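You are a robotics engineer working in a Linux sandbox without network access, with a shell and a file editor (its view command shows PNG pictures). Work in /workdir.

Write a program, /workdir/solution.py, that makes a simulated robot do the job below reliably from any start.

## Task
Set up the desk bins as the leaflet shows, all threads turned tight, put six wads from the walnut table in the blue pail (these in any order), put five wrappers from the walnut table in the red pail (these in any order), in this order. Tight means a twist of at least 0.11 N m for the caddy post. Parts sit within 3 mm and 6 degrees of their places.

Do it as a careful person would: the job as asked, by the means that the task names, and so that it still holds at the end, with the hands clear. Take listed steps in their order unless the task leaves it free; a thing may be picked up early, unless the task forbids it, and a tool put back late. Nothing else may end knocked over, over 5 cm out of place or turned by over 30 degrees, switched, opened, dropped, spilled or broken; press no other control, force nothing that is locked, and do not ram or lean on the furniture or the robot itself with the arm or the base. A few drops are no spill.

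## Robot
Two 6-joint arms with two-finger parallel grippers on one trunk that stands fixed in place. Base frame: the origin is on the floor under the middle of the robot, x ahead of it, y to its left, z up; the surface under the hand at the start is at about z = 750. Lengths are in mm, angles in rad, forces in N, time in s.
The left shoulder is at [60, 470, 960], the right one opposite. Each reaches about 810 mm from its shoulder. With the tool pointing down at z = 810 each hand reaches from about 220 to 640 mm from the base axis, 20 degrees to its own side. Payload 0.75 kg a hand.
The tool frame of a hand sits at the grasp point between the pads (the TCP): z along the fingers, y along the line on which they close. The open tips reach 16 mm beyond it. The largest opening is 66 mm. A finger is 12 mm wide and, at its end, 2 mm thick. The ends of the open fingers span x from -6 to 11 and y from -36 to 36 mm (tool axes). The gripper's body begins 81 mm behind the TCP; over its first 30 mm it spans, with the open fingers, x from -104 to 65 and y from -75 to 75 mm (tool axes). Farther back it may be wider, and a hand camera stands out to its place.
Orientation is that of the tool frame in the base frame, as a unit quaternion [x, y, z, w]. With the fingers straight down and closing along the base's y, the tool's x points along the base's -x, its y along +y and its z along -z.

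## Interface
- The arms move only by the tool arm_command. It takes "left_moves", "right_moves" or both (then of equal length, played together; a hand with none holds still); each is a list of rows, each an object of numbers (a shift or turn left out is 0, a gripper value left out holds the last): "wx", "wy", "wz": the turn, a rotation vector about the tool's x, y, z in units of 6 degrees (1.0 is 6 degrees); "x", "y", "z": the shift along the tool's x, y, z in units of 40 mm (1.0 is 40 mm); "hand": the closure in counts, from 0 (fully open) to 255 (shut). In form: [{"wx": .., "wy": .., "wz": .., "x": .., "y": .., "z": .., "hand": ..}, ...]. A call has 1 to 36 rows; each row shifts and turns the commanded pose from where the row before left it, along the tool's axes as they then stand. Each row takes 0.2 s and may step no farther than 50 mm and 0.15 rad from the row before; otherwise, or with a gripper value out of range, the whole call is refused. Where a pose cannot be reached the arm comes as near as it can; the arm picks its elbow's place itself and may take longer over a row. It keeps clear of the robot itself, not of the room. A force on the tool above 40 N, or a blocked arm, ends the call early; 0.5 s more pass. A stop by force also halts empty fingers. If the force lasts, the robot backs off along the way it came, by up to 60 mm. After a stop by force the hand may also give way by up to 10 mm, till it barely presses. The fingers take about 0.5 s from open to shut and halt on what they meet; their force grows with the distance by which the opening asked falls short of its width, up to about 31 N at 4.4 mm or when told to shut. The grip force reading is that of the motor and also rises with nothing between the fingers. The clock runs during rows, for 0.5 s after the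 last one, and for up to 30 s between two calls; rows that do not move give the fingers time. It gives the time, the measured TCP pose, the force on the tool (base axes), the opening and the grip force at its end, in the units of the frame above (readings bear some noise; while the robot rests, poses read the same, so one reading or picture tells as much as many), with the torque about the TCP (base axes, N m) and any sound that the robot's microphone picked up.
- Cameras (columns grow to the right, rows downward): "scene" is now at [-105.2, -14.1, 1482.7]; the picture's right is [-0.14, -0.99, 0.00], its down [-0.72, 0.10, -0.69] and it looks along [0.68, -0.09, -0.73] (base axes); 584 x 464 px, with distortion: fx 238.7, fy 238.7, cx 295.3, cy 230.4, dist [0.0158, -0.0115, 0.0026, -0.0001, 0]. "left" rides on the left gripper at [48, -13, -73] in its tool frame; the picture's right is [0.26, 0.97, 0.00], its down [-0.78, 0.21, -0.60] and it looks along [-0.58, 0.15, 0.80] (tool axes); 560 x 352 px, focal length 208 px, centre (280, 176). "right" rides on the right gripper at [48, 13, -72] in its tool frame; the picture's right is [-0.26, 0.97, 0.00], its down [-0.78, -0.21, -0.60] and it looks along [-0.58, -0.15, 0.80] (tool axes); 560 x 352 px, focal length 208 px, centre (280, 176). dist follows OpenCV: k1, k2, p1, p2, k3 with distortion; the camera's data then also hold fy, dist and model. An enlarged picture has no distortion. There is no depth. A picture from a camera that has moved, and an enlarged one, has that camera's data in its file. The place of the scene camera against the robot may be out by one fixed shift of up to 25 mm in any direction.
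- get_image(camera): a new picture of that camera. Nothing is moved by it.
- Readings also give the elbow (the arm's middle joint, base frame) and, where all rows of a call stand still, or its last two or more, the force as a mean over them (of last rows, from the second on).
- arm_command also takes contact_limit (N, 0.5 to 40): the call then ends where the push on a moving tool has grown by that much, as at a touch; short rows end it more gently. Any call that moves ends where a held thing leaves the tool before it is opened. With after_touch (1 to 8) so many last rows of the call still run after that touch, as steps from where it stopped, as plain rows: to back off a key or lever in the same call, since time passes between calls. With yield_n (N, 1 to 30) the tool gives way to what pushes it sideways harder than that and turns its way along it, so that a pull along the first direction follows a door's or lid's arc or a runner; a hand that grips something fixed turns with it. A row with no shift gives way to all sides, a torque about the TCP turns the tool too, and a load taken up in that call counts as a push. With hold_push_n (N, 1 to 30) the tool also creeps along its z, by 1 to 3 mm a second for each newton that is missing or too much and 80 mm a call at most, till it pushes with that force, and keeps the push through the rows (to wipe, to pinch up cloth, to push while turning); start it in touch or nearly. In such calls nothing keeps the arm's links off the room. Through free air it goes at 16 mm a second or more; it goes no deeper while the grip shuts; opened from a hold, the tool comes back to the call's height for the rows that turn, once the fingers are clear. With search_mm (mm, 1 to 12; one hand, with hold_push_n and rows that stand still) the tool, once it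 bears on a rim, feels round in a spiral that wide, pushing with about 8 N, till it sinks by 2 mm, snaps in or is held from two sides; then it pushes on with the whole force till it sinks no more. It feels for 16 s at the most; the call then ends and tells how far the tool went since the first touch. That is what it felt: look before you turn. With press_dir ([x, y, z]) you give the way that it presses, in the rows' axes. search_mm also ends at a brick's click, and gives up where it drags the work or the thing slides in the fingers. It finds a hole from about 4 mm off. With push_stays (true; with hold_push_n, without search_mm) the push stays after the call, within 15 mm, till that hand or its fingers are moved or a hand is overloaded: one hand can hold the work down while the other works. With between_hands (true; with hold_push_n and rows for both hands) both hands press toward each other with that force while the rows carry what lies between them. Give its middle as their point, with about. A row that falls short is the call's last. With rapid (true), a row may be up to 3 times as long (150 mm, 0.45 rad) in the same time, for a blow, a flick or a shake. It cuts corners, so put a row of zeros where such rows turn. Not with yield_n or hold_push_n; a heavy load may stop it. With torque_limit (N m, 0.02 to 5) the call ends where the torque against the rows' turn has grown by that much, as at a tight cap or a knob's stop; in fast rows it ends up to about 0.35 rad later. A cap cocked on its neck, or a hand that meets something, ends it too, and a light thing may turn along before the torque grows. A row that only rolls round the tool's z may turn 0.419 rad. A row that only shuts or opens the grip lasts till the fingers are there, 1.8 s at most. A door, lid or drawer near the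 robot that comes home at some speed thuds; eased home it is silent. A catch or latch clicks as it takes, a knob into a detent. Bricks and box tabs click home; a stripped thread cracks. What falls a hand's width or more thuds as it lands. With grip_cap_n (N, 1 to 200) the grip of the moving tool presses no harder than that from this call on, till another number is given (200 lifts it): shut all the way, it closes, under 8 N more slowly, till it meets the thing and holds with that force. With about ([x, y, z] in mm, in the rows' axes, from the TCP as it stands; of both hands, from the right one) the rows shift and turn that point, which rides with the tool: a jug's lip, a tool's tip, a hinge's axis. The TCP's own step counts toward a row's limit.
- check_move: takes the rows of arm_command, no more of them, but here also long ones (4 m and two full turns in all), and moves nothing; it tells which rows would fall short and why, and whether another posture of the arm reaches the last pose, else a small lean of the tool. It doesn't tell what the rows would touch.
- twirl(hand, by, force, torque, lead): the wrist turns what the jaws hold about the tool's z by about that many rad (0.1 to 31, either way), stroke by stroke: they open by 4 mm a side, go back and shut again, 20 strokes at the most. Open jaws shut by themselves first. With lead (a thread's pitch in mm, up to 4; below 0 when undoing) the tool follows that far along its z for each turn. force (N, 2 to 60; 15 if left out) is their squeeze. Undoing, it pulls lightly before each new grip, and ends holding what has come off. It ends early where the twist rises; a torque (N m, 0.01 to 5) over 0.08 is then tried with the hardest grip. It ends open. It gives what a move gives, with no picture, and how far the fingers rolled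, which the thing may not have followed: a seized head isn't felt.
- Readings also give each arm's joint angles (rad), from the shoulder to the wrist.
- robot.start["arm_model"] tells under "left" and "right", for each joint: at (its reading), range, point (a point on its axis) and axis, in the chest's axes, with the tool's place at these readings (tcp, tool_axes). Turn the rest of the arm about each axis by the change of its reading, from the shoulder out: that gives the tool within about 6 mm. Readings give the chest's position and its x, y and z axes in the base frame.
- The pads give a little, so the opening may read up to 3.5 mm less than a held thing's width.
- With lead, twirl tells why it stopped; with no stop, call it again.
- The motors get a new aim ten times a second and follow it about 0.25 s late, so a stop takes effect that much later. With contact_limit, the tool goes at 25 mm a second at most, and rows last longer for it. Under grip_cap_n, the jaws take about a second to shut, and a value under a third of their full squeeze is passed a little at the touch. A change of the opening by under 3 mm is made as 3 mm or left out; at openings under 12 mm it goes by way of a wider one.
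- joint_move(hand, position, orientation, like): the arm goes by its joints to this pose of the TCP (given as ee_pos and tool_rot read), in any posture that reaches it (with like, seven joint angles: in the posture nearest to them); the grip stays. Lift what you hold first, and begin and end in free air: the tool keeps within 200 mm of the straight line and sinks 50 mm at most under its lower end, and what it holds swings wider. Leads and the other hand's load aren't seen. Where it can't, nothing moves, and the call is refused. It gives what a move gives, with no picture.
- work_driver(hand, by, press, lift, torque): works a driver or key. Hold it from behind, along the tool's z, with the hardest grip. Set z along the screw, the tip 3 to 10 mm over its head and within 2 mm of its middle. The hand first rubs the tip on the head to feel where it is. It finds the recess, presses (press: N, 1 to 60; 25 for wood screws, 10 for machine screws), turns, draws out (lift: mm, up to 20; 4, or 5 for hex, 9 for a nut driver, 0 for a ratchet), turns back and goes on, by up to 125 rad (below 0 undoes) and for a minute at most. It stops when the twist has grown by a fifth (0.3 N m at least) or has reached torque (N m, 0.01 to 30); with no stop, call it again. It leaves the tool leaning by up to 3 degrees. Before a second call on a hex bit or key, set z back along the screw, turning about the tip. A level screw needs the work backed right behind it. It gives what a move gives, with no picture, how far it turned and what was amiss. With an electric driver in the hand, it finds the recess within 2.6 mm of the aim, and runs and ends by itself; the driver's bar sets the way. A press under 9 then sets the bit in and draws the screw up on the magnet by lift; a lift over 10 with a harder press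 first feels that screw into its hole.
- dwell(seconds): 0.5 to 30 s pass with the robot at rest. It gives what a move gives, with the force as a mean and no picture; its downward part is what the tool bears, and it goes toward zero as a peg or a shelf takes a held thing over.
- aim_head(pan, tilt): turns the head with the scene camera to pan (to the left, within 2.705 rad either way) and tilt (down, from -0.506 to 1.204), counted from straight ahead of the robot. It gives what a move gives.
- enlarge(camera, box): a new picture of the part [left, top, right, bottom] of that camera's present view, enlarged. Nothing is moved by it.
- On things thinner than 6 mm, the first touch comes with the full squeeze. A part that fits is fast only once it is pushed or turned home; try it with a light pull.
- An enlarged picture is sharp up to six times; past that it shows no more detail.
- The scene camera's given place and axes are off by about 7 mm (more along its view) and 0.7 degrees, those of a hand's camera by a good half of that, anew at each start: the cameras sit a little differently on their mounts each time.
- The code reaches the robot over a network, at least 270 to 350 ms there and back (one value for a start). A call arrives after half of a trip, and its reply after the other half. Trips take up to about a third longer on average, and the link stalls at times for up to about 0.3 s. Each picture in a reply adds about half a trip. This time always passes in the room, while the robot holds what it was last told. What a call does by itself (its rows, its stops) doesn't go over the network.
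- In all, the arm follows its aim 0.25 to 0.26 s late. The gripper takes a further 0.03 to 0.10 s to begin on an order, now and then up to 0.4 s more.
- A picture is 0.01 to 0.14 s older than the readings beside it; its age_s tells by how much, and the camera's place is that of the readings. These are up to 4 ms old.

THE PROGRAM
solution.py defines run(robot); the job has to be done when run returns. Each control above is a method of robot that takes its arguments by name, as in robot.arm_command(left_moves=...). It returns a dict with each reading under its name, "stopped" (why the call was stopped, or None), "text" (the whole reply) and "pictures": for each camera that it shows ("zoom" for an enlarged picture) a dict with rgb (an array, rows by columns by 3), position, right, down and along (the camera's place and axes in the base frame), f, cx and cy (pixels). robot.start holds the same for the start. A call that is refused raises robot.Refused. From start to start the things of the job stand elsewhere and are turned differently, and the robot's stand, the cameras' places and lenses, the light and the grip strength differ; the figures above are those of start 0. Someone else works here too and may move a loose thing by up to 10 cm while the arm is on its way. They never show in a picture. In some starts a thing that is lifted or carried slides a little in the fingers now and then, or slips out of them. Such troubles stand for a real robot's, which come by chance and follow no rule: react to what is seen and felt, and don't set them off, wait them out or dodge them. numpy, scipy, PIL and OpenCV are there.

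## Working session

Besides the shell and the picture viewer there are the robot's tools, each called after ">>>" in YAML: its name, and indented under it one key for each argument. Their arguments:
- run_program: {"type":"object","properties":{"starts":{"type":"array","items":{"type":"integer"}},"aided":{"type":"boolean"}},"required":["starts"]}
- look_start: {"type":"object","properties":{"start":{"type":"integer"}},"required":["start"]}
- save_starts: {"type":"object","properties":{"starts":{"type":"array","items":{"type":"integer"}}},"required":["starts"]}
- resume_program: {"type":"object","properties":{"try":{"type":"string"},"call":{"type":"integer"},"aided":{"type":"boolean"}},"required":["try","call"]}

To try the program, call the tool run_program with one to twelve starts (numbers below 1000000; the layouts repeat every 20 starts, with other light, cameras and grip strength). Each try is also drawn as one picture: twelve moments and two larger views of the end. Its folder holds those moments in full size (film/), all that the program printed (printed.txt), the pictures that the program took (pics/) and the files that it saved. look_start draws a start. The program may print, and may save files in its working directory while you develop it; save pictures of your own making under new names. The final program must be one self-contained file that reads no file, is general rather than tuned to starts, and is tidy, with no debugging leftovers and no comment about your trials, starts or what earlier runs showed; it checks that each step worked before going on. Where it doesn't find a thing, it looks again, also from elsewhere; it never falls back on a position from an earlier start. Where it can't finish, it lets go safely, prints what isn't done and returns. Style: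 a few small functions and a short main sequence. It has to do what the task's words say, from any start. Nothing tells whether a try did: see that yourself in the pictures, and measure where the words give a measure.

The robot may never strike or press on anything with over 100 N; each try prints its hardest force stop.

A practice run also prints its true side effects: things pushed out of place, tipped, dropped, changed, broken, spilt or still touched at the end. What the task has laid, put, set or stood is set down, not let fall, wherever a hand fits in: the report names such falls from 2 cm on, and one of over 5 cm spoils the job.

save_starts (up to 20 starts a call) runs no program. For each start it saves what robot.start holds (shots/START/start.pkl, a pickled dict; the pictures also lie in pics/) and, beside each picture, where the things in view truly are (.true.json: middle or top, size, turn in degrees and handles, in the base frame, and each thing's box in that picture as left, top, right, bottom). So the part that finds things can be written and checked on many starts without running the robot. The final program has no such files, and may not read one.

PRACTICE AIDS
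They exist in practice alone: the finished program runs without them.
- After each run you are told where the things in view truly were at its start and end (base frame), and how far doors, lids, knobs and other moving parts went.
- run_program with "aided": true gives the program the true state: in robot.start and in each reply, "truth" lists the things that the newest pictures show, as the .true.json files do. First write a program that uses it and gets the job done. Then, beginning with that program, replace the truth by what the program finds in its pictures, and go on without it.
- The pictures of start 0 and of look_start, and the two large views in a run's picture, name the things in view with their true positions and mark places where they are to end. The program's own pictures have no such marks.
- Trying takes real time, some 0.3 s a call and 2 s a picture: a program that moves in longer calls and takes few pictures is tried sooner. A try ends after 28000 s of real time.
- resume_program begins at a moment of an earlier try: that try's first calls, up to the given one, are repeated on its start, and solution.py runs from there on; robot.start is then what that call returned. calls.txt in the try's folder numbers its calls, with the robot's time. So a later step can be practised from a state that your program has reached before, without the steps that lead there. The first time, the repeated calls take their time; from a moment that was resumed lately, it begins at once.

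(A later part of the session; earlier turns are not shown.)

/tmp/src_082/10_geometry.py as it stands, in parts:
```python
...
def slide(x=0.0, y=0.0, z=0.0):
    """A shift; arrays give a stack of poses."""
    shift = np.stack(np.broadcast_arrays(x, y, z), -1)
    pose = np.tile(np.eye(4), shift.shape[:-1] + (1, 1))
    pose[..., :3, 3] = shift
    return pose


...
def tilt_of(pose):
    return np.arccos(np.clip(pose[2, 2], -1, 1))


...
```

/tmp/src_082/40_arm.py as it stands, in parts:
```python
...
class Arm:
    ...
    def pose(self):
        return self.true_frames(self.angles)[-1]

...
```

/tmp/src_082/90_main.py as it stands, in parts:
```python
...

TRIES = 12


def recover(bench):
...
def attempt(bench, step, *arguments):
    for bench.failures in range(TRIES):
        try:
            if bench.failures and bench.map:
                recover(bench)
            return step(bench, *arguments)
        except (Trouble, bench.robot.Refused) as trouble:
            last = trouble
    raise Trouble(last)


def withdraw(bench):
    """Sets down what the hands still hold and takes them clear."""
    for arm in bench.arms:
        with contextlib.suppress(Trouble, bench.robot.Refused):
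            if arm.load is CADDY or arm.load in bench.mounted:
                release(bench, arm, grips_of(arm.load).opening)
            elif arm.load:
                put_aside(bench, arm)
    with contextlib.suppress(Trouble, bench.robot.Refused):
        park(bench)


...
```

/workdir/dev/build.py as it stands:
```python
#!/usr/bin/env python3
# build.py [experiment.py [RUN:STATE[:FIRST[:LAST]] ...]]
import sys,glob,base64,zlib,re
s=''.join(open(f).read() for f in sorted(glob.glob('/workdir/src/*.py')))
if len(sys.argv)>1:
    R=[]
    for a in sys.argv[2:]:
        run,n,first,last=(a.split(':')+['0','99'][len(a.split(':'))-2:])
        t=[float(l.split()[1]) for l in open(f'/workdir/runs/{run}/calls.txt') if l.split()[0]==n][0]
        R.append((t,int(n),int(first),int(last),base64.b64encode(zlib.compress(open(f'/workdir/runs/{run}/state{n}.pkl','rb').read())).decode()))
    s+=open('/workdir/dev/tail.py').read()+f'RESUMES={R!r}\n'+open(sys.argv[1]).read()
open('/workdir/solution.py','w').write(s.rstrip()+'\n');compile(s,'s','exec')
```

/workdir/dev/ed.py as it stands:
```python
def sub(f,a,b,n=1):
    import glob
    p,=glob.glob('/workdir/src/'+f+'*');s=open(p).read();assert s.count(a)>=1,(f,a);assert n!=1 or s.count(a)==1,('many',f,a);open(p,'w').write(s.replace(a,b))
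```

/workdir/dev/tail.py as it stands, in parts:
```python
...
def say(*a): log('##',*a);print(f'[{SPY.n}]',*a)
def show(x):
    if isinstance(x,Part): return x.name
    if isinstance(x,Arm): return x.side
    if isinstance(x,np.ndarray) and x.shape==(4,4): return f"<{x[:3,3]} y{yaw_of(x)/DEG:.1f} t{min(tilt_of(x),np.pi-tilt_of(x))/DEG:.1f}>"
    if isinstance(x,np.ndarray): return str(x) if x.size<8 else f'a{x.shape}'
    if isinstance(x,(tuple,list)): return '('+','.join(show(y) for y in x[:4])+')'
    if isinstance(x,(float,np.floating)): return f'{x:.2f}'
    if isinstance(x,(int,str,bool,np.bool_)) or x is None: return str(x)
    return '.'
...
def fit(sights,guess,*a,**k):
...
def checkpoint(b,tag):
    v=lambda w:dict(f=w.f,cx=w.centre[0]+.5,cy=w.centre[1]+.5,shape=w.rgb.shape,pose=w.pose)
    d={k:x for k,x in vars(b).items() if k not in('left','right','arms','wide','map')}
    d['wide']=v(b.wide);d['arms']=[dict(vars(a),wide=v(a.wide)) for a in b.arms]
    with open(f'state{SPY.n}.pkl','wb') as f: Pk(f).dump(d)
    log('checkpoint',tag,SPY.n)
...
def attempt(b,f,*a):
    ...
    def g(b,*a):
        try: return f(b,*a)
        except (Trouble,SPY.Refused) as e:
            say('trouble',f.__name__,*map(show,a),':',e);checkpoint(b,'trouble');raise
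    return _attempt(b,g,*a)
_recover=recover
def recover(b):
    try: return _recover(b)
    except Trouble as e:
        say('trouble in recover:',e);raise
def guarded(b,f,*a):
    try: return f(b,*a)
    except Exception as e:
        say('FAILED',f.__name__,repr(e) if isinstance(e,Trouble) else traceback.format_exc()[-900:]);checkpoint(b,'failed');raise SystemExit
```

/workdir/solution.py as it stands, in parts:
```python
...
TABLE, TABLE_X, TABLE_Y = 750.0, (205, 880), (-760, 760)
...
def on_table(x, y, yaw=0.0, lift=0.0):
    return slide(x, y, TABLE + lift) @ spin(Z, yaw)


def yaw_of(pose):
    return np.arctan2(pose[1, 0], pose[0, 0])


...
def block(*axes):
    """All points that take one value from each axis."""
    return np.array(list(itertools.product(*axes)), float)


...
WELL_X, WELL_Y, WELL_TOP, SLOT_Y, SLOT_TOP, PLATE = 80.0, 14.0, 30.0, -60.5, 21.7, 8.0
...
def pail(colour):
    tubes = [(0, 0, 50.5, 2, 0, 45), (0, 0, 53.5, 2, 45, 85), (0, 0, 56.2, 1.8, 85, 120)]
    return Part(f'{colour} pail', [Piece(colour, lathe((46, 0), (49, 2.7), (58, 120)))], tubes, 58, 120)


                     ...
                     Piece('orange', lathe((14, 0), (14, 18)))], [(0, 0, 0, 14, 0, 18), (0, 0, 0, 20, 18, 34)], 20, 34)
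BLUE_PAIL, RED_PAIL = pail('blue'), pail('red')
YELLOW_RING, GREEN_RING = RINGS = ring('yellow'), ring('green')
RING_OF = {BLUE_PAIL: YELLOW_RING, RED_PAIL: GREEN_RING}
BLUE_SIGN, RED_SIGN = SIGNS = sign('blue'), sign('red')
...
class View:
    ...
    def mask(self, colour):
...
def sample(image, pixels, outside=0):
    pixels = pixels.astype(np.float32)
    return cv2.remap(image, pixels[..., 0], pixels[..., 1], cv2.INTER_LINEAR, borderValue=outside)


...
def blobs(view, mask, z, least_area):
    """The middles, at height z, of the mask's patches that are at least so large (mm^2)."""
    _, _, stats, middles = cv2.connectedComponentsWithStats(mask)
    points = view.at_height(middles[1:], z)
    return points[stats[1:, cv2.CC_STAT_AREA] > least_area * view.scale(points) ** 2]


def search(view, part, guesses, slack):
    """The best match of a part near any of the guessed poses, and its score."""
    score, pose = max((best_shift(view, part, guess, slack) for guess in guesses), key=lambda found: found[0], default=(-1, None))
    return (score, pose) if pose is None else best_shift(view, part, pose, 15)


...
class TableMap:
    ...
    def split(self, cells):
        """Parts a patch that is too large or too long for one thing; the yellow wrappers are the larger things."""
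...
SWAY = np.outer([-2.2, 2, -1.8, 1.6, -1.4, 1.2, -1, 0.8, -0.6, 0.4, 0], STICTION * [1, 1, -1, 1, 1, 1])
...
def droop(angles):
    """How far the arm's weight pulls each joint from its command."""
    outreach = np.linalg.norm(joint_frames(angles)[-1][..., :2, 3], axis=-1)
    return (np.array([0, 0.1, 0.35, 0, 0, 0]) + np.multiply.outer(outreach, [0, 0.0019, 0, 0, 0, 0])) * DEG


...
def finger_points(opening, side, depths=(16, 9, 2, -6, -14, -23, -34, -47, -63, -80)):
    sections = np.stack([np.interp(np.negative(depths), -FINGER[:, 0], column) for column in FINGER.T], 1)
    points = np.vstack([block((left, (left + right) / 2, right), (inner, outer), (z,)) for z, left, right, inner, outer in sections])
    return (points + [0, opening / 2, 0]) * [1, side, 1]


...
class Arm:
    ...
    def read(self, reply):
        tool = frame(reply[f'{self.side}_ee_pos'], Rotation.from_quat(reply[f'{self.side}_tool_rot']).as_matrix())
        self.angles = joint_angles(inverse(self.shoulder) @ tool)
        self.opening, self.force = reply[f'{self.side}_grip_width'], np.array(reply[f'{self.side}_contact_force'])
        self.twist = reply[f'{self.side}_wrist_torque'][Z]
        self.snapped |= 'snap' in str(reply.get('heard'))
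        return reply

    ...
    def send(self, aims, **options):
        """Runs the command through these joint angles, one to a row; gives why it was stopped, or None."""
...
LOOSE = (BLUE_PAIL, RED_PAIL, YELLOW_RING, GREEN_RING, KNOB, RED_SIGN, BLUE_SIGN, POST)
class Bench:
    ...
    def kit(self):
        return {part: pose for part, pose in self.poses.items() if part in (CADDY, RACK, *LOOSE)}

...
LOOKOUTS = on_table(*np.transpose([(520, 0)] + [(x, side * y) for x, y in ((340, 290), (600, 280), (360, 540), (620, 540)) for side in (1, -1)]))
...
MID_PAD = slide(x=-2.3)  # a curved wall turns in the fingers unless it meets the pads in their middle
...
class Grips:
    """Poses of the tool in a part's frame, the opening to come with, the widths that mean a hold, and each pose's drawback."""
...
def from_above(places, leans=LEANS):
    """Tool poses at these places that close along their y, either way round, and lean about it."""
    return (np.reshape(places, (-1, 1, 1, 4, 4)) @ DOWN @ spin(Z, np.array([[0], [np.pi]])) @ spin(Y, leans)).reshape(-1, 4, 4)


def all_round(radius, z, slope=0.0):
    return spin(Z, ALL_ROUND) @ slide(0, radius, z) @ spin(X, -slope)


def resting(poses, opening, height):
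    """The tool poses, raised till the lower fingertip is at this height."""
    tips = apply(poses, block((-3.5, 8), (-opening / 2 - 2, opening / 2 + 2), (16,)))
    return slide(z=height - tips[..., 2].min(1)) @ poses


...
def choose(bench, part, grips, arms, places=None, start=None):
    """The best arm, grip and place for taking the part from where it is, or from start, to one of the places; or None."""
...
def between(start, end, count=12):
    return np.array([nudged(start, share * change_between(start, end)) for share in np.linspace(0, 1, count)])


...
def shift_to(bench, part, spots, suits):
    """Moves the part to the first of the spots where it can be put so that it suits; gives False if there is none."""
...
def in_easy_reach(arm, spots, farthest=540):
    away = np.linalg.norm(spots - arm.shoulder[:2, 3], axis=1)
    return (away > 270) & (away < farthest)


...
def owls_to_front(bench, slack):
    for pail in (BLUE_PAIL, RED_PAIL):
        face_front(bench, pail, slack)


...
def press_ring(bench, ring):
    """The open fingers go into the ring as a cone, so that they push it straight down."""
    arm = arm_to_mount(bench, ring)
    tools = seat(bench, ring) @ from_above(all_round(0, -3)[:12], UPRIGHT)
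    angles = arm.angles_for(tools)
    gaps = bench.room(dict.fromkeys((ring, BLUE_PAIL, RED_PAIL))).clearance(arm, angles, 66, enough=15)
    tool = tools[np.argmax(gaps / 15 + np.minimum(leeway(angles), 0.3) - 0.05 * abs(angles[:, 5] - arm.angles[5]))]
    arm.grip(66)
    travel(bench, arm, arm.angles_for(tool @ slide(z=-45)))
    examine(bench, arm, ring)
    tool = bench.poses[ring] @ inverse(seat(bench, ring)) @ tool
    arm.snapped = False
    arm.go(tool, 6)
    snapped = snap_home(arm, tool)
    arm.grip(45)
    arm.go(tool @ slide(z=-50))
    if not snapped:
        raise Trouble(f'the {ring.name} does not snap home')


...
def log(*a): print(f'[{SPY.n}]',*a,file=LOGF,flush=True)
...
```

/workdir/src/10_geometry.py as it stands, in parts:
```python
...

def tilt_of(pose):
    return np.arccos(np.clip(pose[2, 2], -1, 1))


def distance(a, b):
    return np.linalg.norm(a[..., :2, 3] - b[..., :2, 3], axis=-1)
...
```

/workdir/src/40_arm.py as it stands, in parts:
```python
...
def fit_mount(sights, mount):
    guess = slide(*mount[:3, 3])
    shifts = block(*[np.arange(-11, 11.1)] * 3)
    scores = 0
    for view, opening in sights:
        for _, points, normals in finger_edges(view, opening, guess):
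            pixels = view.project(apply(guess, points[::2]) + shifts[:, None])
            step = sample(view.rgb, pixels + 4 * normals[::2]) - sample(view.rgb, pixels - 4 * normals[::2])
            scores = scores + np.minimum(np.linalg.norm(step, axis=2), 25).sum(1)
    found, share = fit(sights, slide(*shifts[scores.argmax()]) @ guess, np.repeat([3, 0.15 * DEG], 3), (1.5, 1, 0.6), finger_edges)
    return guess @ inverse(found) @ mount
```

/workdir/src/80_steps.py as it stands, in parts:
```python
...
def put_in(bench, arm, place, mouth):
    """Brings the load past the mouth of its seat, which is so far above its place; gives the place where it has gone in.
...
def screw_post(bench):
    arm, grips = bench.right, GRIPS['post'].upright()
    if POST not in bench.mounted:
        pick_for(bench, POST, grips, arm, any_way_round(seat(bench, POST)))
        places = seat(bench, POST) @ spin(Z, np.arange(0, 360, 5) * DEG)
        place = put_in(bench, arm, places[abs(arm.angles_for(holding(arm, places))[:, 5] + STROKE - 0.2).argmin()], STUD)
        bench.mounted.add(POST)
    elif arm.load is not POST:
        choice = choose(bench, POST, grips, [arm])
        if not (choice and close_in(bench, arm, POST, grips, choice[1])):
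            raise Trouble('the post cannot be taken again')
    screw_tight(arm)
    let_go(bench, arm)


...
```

View /tmp/m.png

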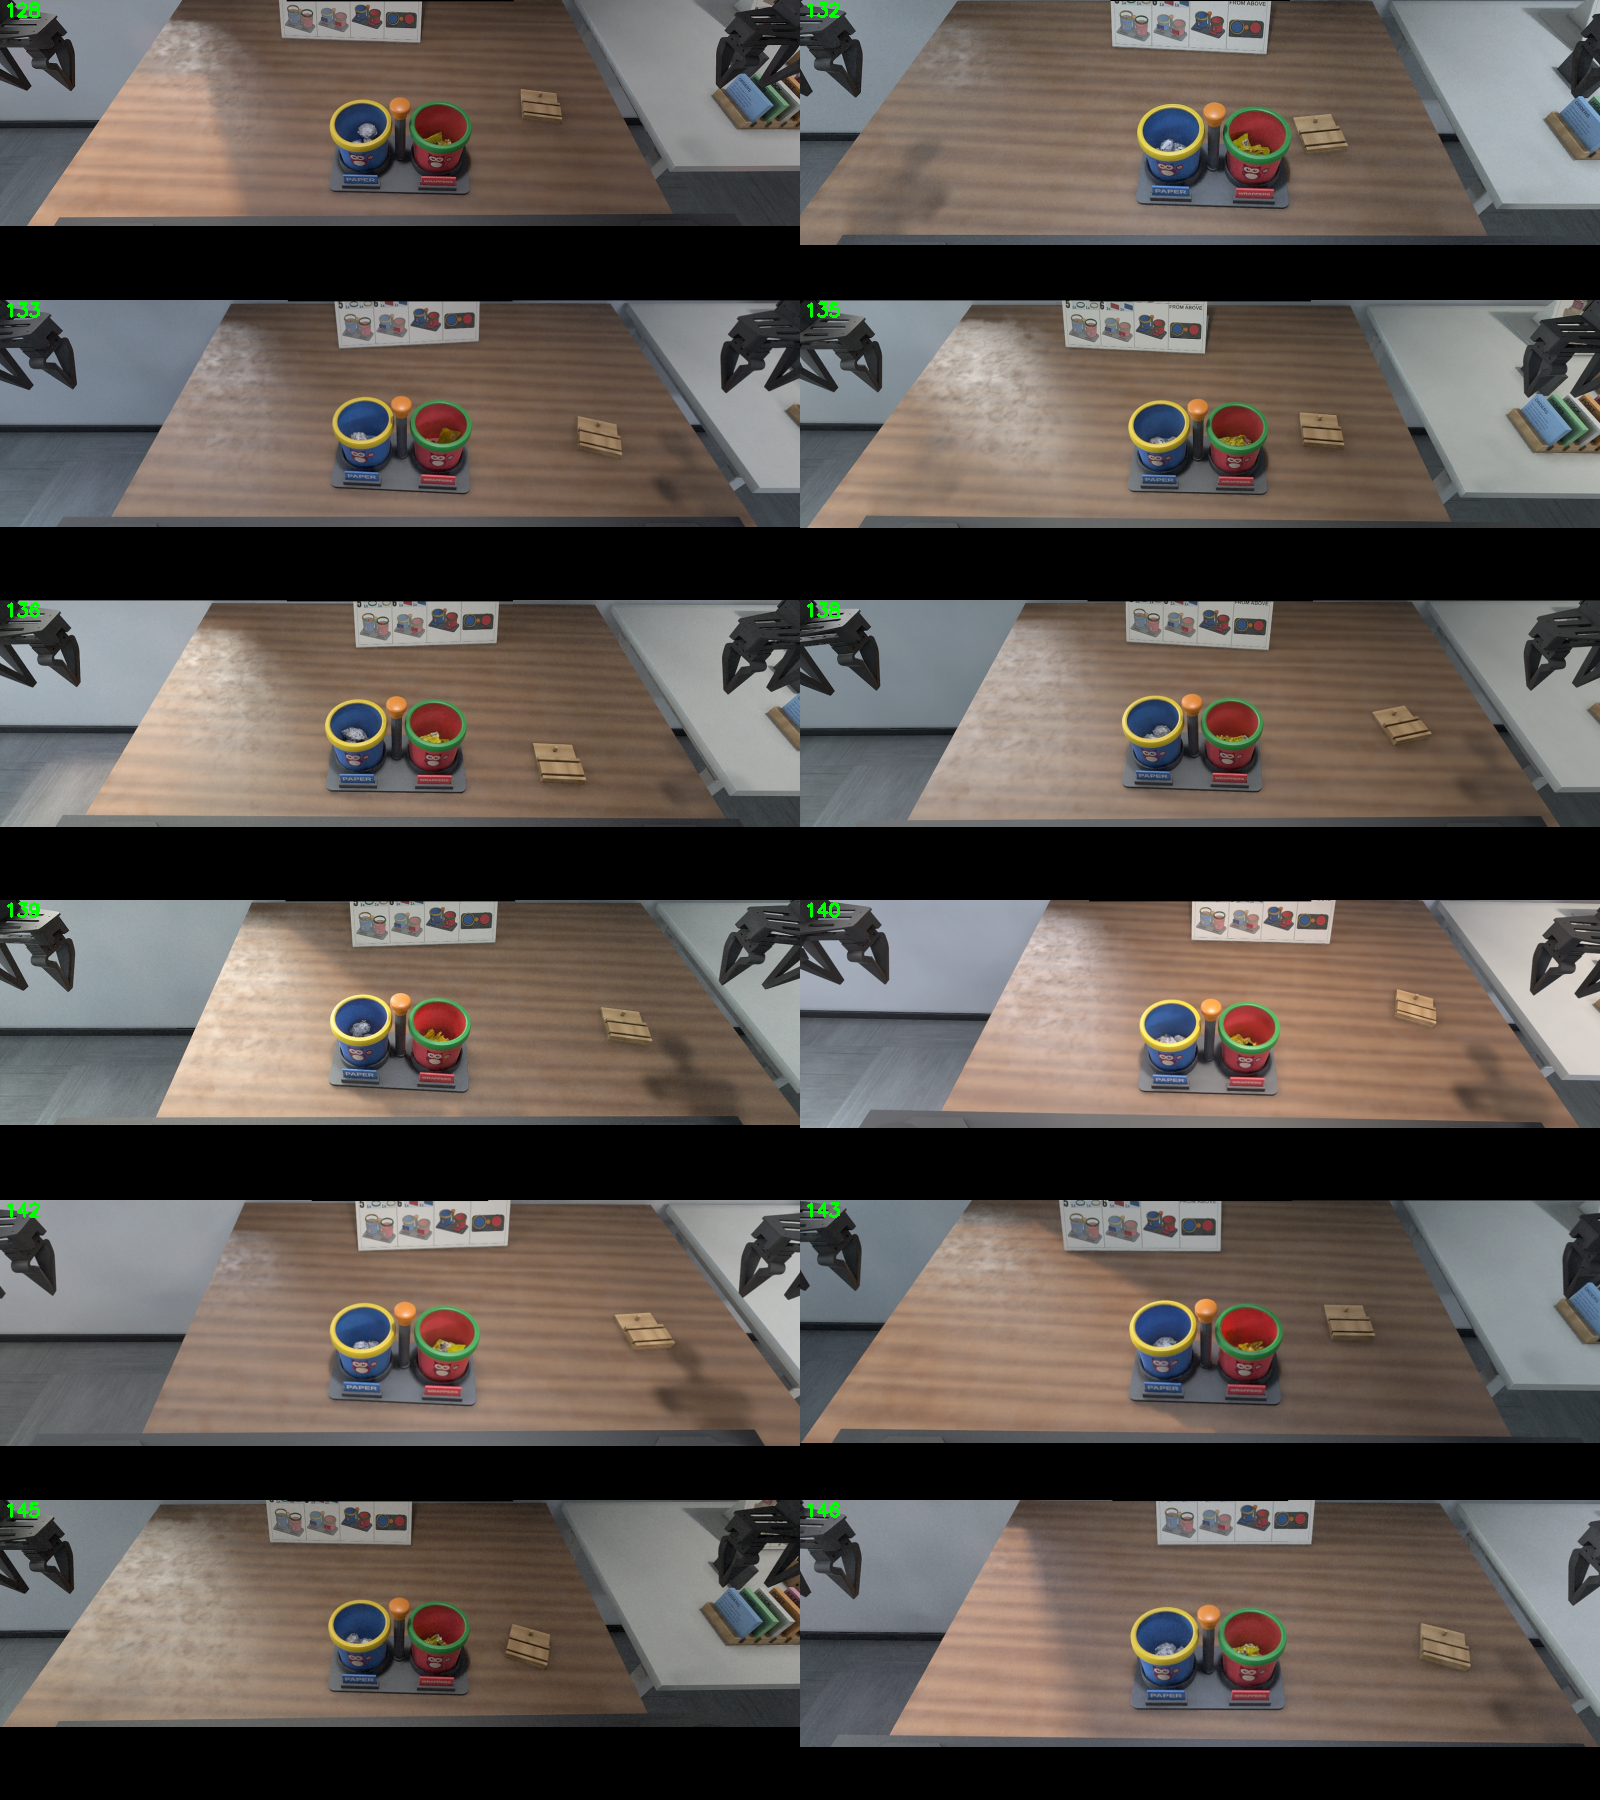

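```bash
cd /workdir; python3 dev/build.py; python3 - <<'EOF'
import ast,re,collections
s=open('solution.py').read();t=ast.parse(s)
names=collections.Counter(n.id for n in ast.walk(t) if isinstance(n,ast.Name) and isinstance(n.ctx,ast.Load))
attrs=collections.Counter(n.attr for n in ast.walk(t) if isinstance(n,ast.Attribute) and isinstance(n.ctx,ast.Load))
for n in t.body:
    if isinstance(n,(ast.FunctionDef,ast.ClassDef)) and not names[n.name]: print('unused',n.name)
    if isinstance(n,ast.Assign):
        for x in ast.walk(n):
            if isinstance(x,ast.Name) and isinstance(x.ctx,ast.Store) and not names[x.id]: print('unused const',x.id)
    if isinstance(n,ast.ClassDef):
        for m in n.body:
            if isinstance(m,ast.FunctionDef) and not attrs[m.name] and m.name!='__init__': print('unused method',m.name)
for n in ast.walk(t):
    if isinstance(n,ast.Attribute) and isinstance(n.ctx,ast.Store) and not attrs[n.attr]: print('unused attr',n.attr)
    if isinstance(n,ast.FunctionDef):
        used={x.id for x in ast.walk(n) if isinstance(x,ast.Name) and isinstance(x.ctx,ast.Load)}
        for a in n.args.args:
            if a.arg not in used and a.arg!='self': print('unused arg',n.name,a.arg)
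        for x in ast.walk(n):
            if isinstance(x,ast.Name) and isinstance(x.ctx,ast.Store) and x.id not in used and x.id!='_': print('unused var',n.name,x.id)
        if n.end_lineno-n.lineno>26: print('long',n.name,n.end_lineno-n.lineno)
L=s.split('\n');print(len(L),'lines; >135:',sum(len(l)>135 for l in L),'max',max(map(len,L)))
print([ (i,l.strip()) for i,l in enumerate(L) if re.search(r'truth|open\(|print|pickle|start \d|trial|run \d|debug',l)])
EOF
grep -n "#" solution.py | grep -v "# -----" | cut -c1-200
```

```text
unused tilt_of
unused run
long fit 32
unused var fit_mount share
unused var screw_post place
2158 lines; >135: 10 max 145
[(2154, "print(f'Stopped, as {trouble}. Not done:', '; '.join(name for name, *_ in STEPS[number:]))")]
218:OWL = ((-5, 52, 13, 11, 1), (-13.3, 74.5, 9, 9.5, 1), (0.8, 74.5, 9, 9.5, 1),  # belly and eyes: degrees from the pail's front,
219:       (-13, 75, 4, 4.5, 0.4), (0.2, 75, 4, 4.5, 0.4))  # height, half width, half height, paleness
241:        'green': (130, 35, 0.25), 'blue': (217, 18, 0.45)}  # hue, its spread, least saturation
242:ON_TABLE = np.array([30, 30, 0.01, 1e-5, 1e-5, 0.3])  # how far a pose may differ from its guess
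275:            elif colour in ('grey', 'lit'):  # no warmer than the robot's own black
557:STICTION = np.array([0.16, 0.7, 0.4, 0.16, 0.22, 0.18]) * DEG  # how far each joint trails its command
558:STIFFNESS = np.array([61, 252, 240, 47, 135, 30]) * 1000  # N mm/rad
560:ERROR_SPREAD = np.r_[np.array([0.7, 0.7, 0.9, 2.5, 2.5, 3.5]) * DEG,  # offsets of the joints
561:                     12, 12, 10, 0.5 * DEG, 0.5 * DEG,  # place of the shoulder
562:                     0.4, 0.4, 0.8, 0.2 * DEG, 0.2 * DEG, 0.2 * DEG]  # place of the camera
563:FINGER = np.array([(16, -3.5, 8, 0, 2), (-20, -14, 16, 3, 18), (-47, -26, 26, 5, 28), (-80, -26, 26, 5, 28)])  # z, xs, ys
649:        self.load, self.load_pose = None, None  # the part in the hand and its pose in the tool's frame
652:        self.aim, self.trim = self.angles - droop(self.angles), np.zeros(6)  # the command, and what it needs beyond the droop
834:        self.decoys = []  # places where the table only looks like litter to the scene camera
902:        least = 0.45 - 0.07 * min(self.failures, 4)  # a hand's camera will check a doubtful match
924:            self.poses[BLUE_SIGN] = self.poses[RACK] @ slide(z=RACK_FLOOR)  # hidden behind the red one
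1150:        if distance(bench.poses[CADDY], caddy) > 3:  # someone has moved it meanwhile
1184:STAND_OFF, HEADROOM = 65.0, 40.0  # room for the hand to draw back where it takes a thing, and where it puts it
1189:MID_PAD = slide(x=-2.3)  # a curved wall turns in the fingers unless it meets the pads in their middle
1244:ASLANT = litter_grips(ACROSS, LEANS)  # a last resort, as leaning fingers have a poor hold of a wrapper
1312:        if part in SIGNS:  # the hand's camera sees it edge on, and tells only how far ahead it is
1414:    if arm.load in (KNOB, POST):  # their gloss takes on other colours
1417:    if arm.load is not KNOB:  # which the hand hides from the scene camera
1543:BEHIND = ((0, 5, 2), (0, -1, 2), (-20, 0, 2), (20, 0, 2))  # the fingertips' place beside a piece's middle, behind its end and above the table
1566:        tools = slide(z=3.5) @ tools  # fingertips that are pushed over the table dig in
1693:TIGHT, AMPLY_TIGHT = 0.16, 0.24  # N m; both leave room for the error of the reading
1747:        if arm.load is ring:  # a pail has play in its well
1861:        arm.go(slide(z=-1) @ arm.pose, 4, push=4)  # lest the thread lift the caddy and take it along
2021:        return  # what slips out over the pail falls into it
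```

```bash
cd /workdir; cat > /tmp/e.py <<'EOF'
exec(open('dev/ed.py').read())
sub('10','''def tilt_of(pose):
    return np.arccos(np.clip(pose[2, 2], -1, 1))


''','')
sub('40','found, share = fit(sights, slide(*shifts[scores.argmax()]) @ guess','found, _ = fit(sights, slide(*shifts[scores.argmax()]) @ guess')
sub('80','        place = put_in(bench, arm, places[abs(','        put_in(bench, arm, places[abs(')
sub('90','''TRIES = 12
''','''TRIES = 12
SETBACKS = (Trouble, LookupError, ValueError, cv2.error)  # the latter three where a thing or a picture is not as expected
''')
sub('90','except (Trouble, bench.robot.Refused) as trouble:','except (*SETBACKS, bench.robot.Refused) as trouble:')
s=open('src/90_main.py').read().replace('contextlib.suppress(Trouble, bench.robot.Refused)','contextlib.suppress(*SETBACKS, bench.robot.Refused)');open('src/90_main.py','w').write(s)
s=open('dev/tail.py').read()
s=s.replace("def show(x):","def tilt_of(pose): return np.arccos(np.clip(pose[2,2],-1,1))\ndef show(x):")
s=s.replace("""            say('trouble',f.__name__,*map(show,a),':',e);checkpoint(b,'trouble');raise
""","""            say('trouble',f.__name__,*map(show,a),':',e);checkpoint(b,'trouble');raise
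        except Exception:
            say('BUG',traceback.format_exc()[-700:]);checkpoint(b,'bug');raise
""")
s=s.replace("""        say('trouble in recover:',e);raise
""","""        say('trouble in recover:',e);raise
    except Exception:
        say('BUG in recover',traceback.format_exc()[-700:]);raise
""")
open('dev/tail.py','w').write(s)
EOF
python3 /tmp/e.py; grep -l tilt_of dev/*.py; python3 dev/build.py; awk 'length>132{print FILENAME":"FNR": "$0}' src/*.py
```

```text
dev/tail.py
src/30_vision.py:244:         colour = np.log((8 if whole_table else 30) + sample(cv2.GaussianBlur(view.rgb, (0, 0), blur) if blur > 0.8 else view.rgb, pixels))
src/40_arm.py:62:     points = np.vstack([block((left, (left + right) / 2, right), (inner, outer), (z,)) for z, left, right, inner, outer in sections])
src/40_arm.py:68:     lines = (((13.9, 13.7, -11), (8.85, 2.8, 14.2), 12), ((6.6, 0, 16), (-2, 0, 16), 6), ((-1.8, 0.07, 14.2), (-13.9, 3.4, -20), 12))
src/40_arm.py:182:             if max(*abs(off[:3] / [1, 1, 2]), 100 * np.linalg.norm(off[3:])) < tolerance or self.send(goal - droop(goal) + self.trim + SWAY):
src/50_bench.py:61:         sides = (blobs(view, view.mask(part.colour), TABLE + (75 if part in self.mounted else PLATE), 900) for part in (BLUE_PAIL, RED_PAIL))
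src/50_bench.py:111:         for part in (*self.kit(), *(part for part in LOOSE if part not in (*self.poses, *self.mounted, self.left.load, self.right.load))):
src/60_routes.py:107: LOOKOUTS = on_table(*np.transpose([(520, 0)] + [(x, side * y) for x, y in ((340, 290), (600, 280), (360, 540), (620, 540)) for side in (1, -1)]))
src/70_handling.py:318:             if shift_to(bench, part, spots[in_easy_reach(arm, spots, farthest)], lambda place: choose(bench, part, grips, [arm], places, place)):
src/72_raking.py:4: BEHIND = ((0, 5, 2), (0, -1, 2), (-20, 0, 2), (20, 0, 2))  # the fingertips' place beside a piece's middle, behind its end and above the table
src/72_raking.py:53:     tracks = (between(start, on_table(*spot, yaw_of(start)), 6) for spot in spots[np.sort(np.unique(kinds, axis=0, return_index=True)[1])])
src/75_caddy.py:5: BY_ONE_WALL = Grips(resting(from_above(slide([[-WELL_X], [WELL_X]], WELL_Y) @ all_round(54.5, 0)) @ MID_PAD, 0, PLATE + 5), 26, (2.5, 10))
src/80_steps.py:72:     """Tells whether the load is over its place and less than so far above it; all but the post may have swivelled in the fingers."""
src/85_litter.py:47:     """Goes for the nearest piece of this kind that the first of the arms can take, or else the second; gives False if there is none."""
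```

```bash
cd /workdir; cat > /tmp/e.py <<'EOF'
exec(open('dev/ed.py').read())
sub('30','''        colour = np.log((8 if whole_table else 30) + sample(cv2.GaussianBlur(view.rgb, (0, 0), blur) if blur > 0.8 else view.rgb, pixels))
''','''        rgb = cv2.GaussianBlur(view.rgb, (0, 0), blur) if blur > 0.8 else view.rgb
        colour = np.log((8 if whole_table else 30) + sample(rgb, pixels))
''')
sub('40','''    points = np.vstack([block((left, (left + right) / 2, right), (inner, outer), (z,)) for z, left, right, inner, outer in sections])
''','''    points = np.vstack([block(np.linspace(left, right, 3), (inner, outer), (z,)) for z, left, right, inner, outer in sections])
''')
sub('40','''    lines = (((13.9, 13.7, -11), (8.85, 2.8, 14.2), 12), ((6.6, 0, 16), (-2, 0, 16), 6), ((-1.8, 0.07, 14.2), (-13.9, 3.4, -20), 12))
''','''    lines = (((13.9, 13.7, -11), (8.85, 2.8, 14.2), 12), ((6.6, 0, 16), (-2, 0, 16), 6),
             ((-1.8, 0.07, 14.2), (-13.9, 3.4, -20), 12))
''')
sub('40','''            if max(*abs(off[:3] / [1, 1, 2]), 100 * np.linalg.norm(off[3:])) < tolerance or self.send(goal - droop(goal) + self.trim + SWAY):
''','''            miss = max(*abs(off[:3] / [1, 1, 2]), 100 * np.linalg.norm(off[3:]))
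            if miss < tolerance or self.send(goal - droop(goal) + self.trim + SWAY):
''')
sub('50','''        sides = (blobs(view, view.mask(part.colour), TABLE + (75 if part in self.mounted else PLATE), 900) for part in (BLUE_PAIL, RED_PAIL))
''','''        sides = (blobs(view, view.mask(part.colour), TABLE + (75 if part in self.mounted else PLATE), 900) for part in PAILS)
''')
sub('20','BLUE_PAIL, RED_PAIL = pail(','BLUE_PAIL, RED_PAIL = PAILS = pail(')
sub('20','RING_OF = {BLUE_PAIL: YELLOW_RING, RED_PAIL: GREEN_RING}','RING_OF = dict(zip(PAILS, RINGS))')
sub('80','for pail in (BLUE_PAIL, RED_PAIL):','for pail in PAILS:')
sub('80','dict.fromkeys((ring, BLUE_PAIL, RED_PAIL))','dict.fromkeys((ring, *PAILS))')
sub('50','''        for part in (*self.kit(), *(part for part in LOOSE if part not in (*self.poses, *self.mounted, self.left.load, self.right.load))):
''','''        missing = [part for part in LOOSE if part not in (*self.poses, *self.mounted, self.left.load, self.right.load)]
        for part in (*self.kit(), *missing):
''')
sub('60','''LOOKOUTS = on_table(*np.transpose([(520, 0)] + [(x, side * y) for x, y in ((340, 290), (600, 280), (360, 540), (620, 540)) for side in (1, -1)]))
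''','''LOOKOUTS = on_table(*np.transpose([(520, 0), (340, 290), (340, -290), (600, 280), (600, -280),
                                   (360, 540), (360, -540), (620, 540), (620, -540)]))
''')
sub('70','''            if shift_to(bench, part, spots[in_easy_reach(arm, spots, farthest)], lambda place: choose(bench, part, grips, [arm], places, place)):
''','''            spots = spots[in_easy_reach(arm, spots, farthest)]
            if shift_to(bench, part, spots, lambda place: choose(bench, part, grips, [arm], places, place)):
''')
sub('72','''BEHIND = ((0, 5, 2), (0, -1, 2), (-20, 0, 2), (20, 0, 2))  # the fingertips' place beside a piece's middle, behind its end and above the table
''','''# where the fingertips are set down: so far beside a piece's middle, behind its end and above the table
BEHIND = ((0, 5, 2), (0, -1, 2), (-20, 0, 2), (20, 0, 2))
''')
sub('72','''    tracks = (between(start, on_table(*spot, yaw_of(start)), 6) for spot in spots[np.sort(np.unique(kinds, axis=0, return_index=True)[1])])
''','''    spots = spots[np.sort(np.unique(kinds, axis=0, return_index=True)[1])]  # the nearest one for each heading and length
    tracks = (between(start, on_table(*spot, yaw_of(start)), 6) for spot in spots)
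''')
sub('75','''BY_ONE_WALL = Grips(resting(from_above(slide([[-WELL_X], [WELL_X]], WELL_Y) @ all_round(54.5, 0)) @ MID_PAD, 0, PLATE + 5), 26, (2.5, 10))
''','''WELL_WALLS = slide([[-WELL_X], [WELL_X]], WELL_Y) @ all_round(54.5, 0)
BY_ONE_WALL = Grips(resting(from_above(WELL_WALLS) @ MID_PAD, 0, PLATE + 5), 26, (2.5, 10))
''')
sub('80','''"""Tells whether the load is over its place and less than so far above it; all but the post may have swivelled in the fingers."""''','''"""Tells whether the load is over its place and less than so far above it; all but the post may swivel in the fingers."""''')
sub('85','''"""Goes for the nearest piece of this kind that the first of the arms can take, or else the second; gives False if there is none."""''','''"""Goes for the nearest piece of this kind that the first arm can take, or else the second; gives False if there is none."""''')
EOF
python3 /tmp/e.py; python3 dev/build.py; awk 'length>132{print FILENAME":"FNR": "$0}' src/*.py; python3 -c "
import importlib.util as u;s=u.spec_from_file_location('s','solution.py');m=u.module_from_spec(s);s.loader.exec_module(m);print(len(m.STEPS),m.LOOKOUTS.shape,m.BY_ONE_WALL.poses.shape,m.finger_points(10,1).shape)"; rm -rf /tmp/src_087; cp -r src /tmp/src_087; cp solution.py /tmp/final_087.py
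```

```text
32 (9, 4, 4) (1248, 4, 4) (60, 3)
```

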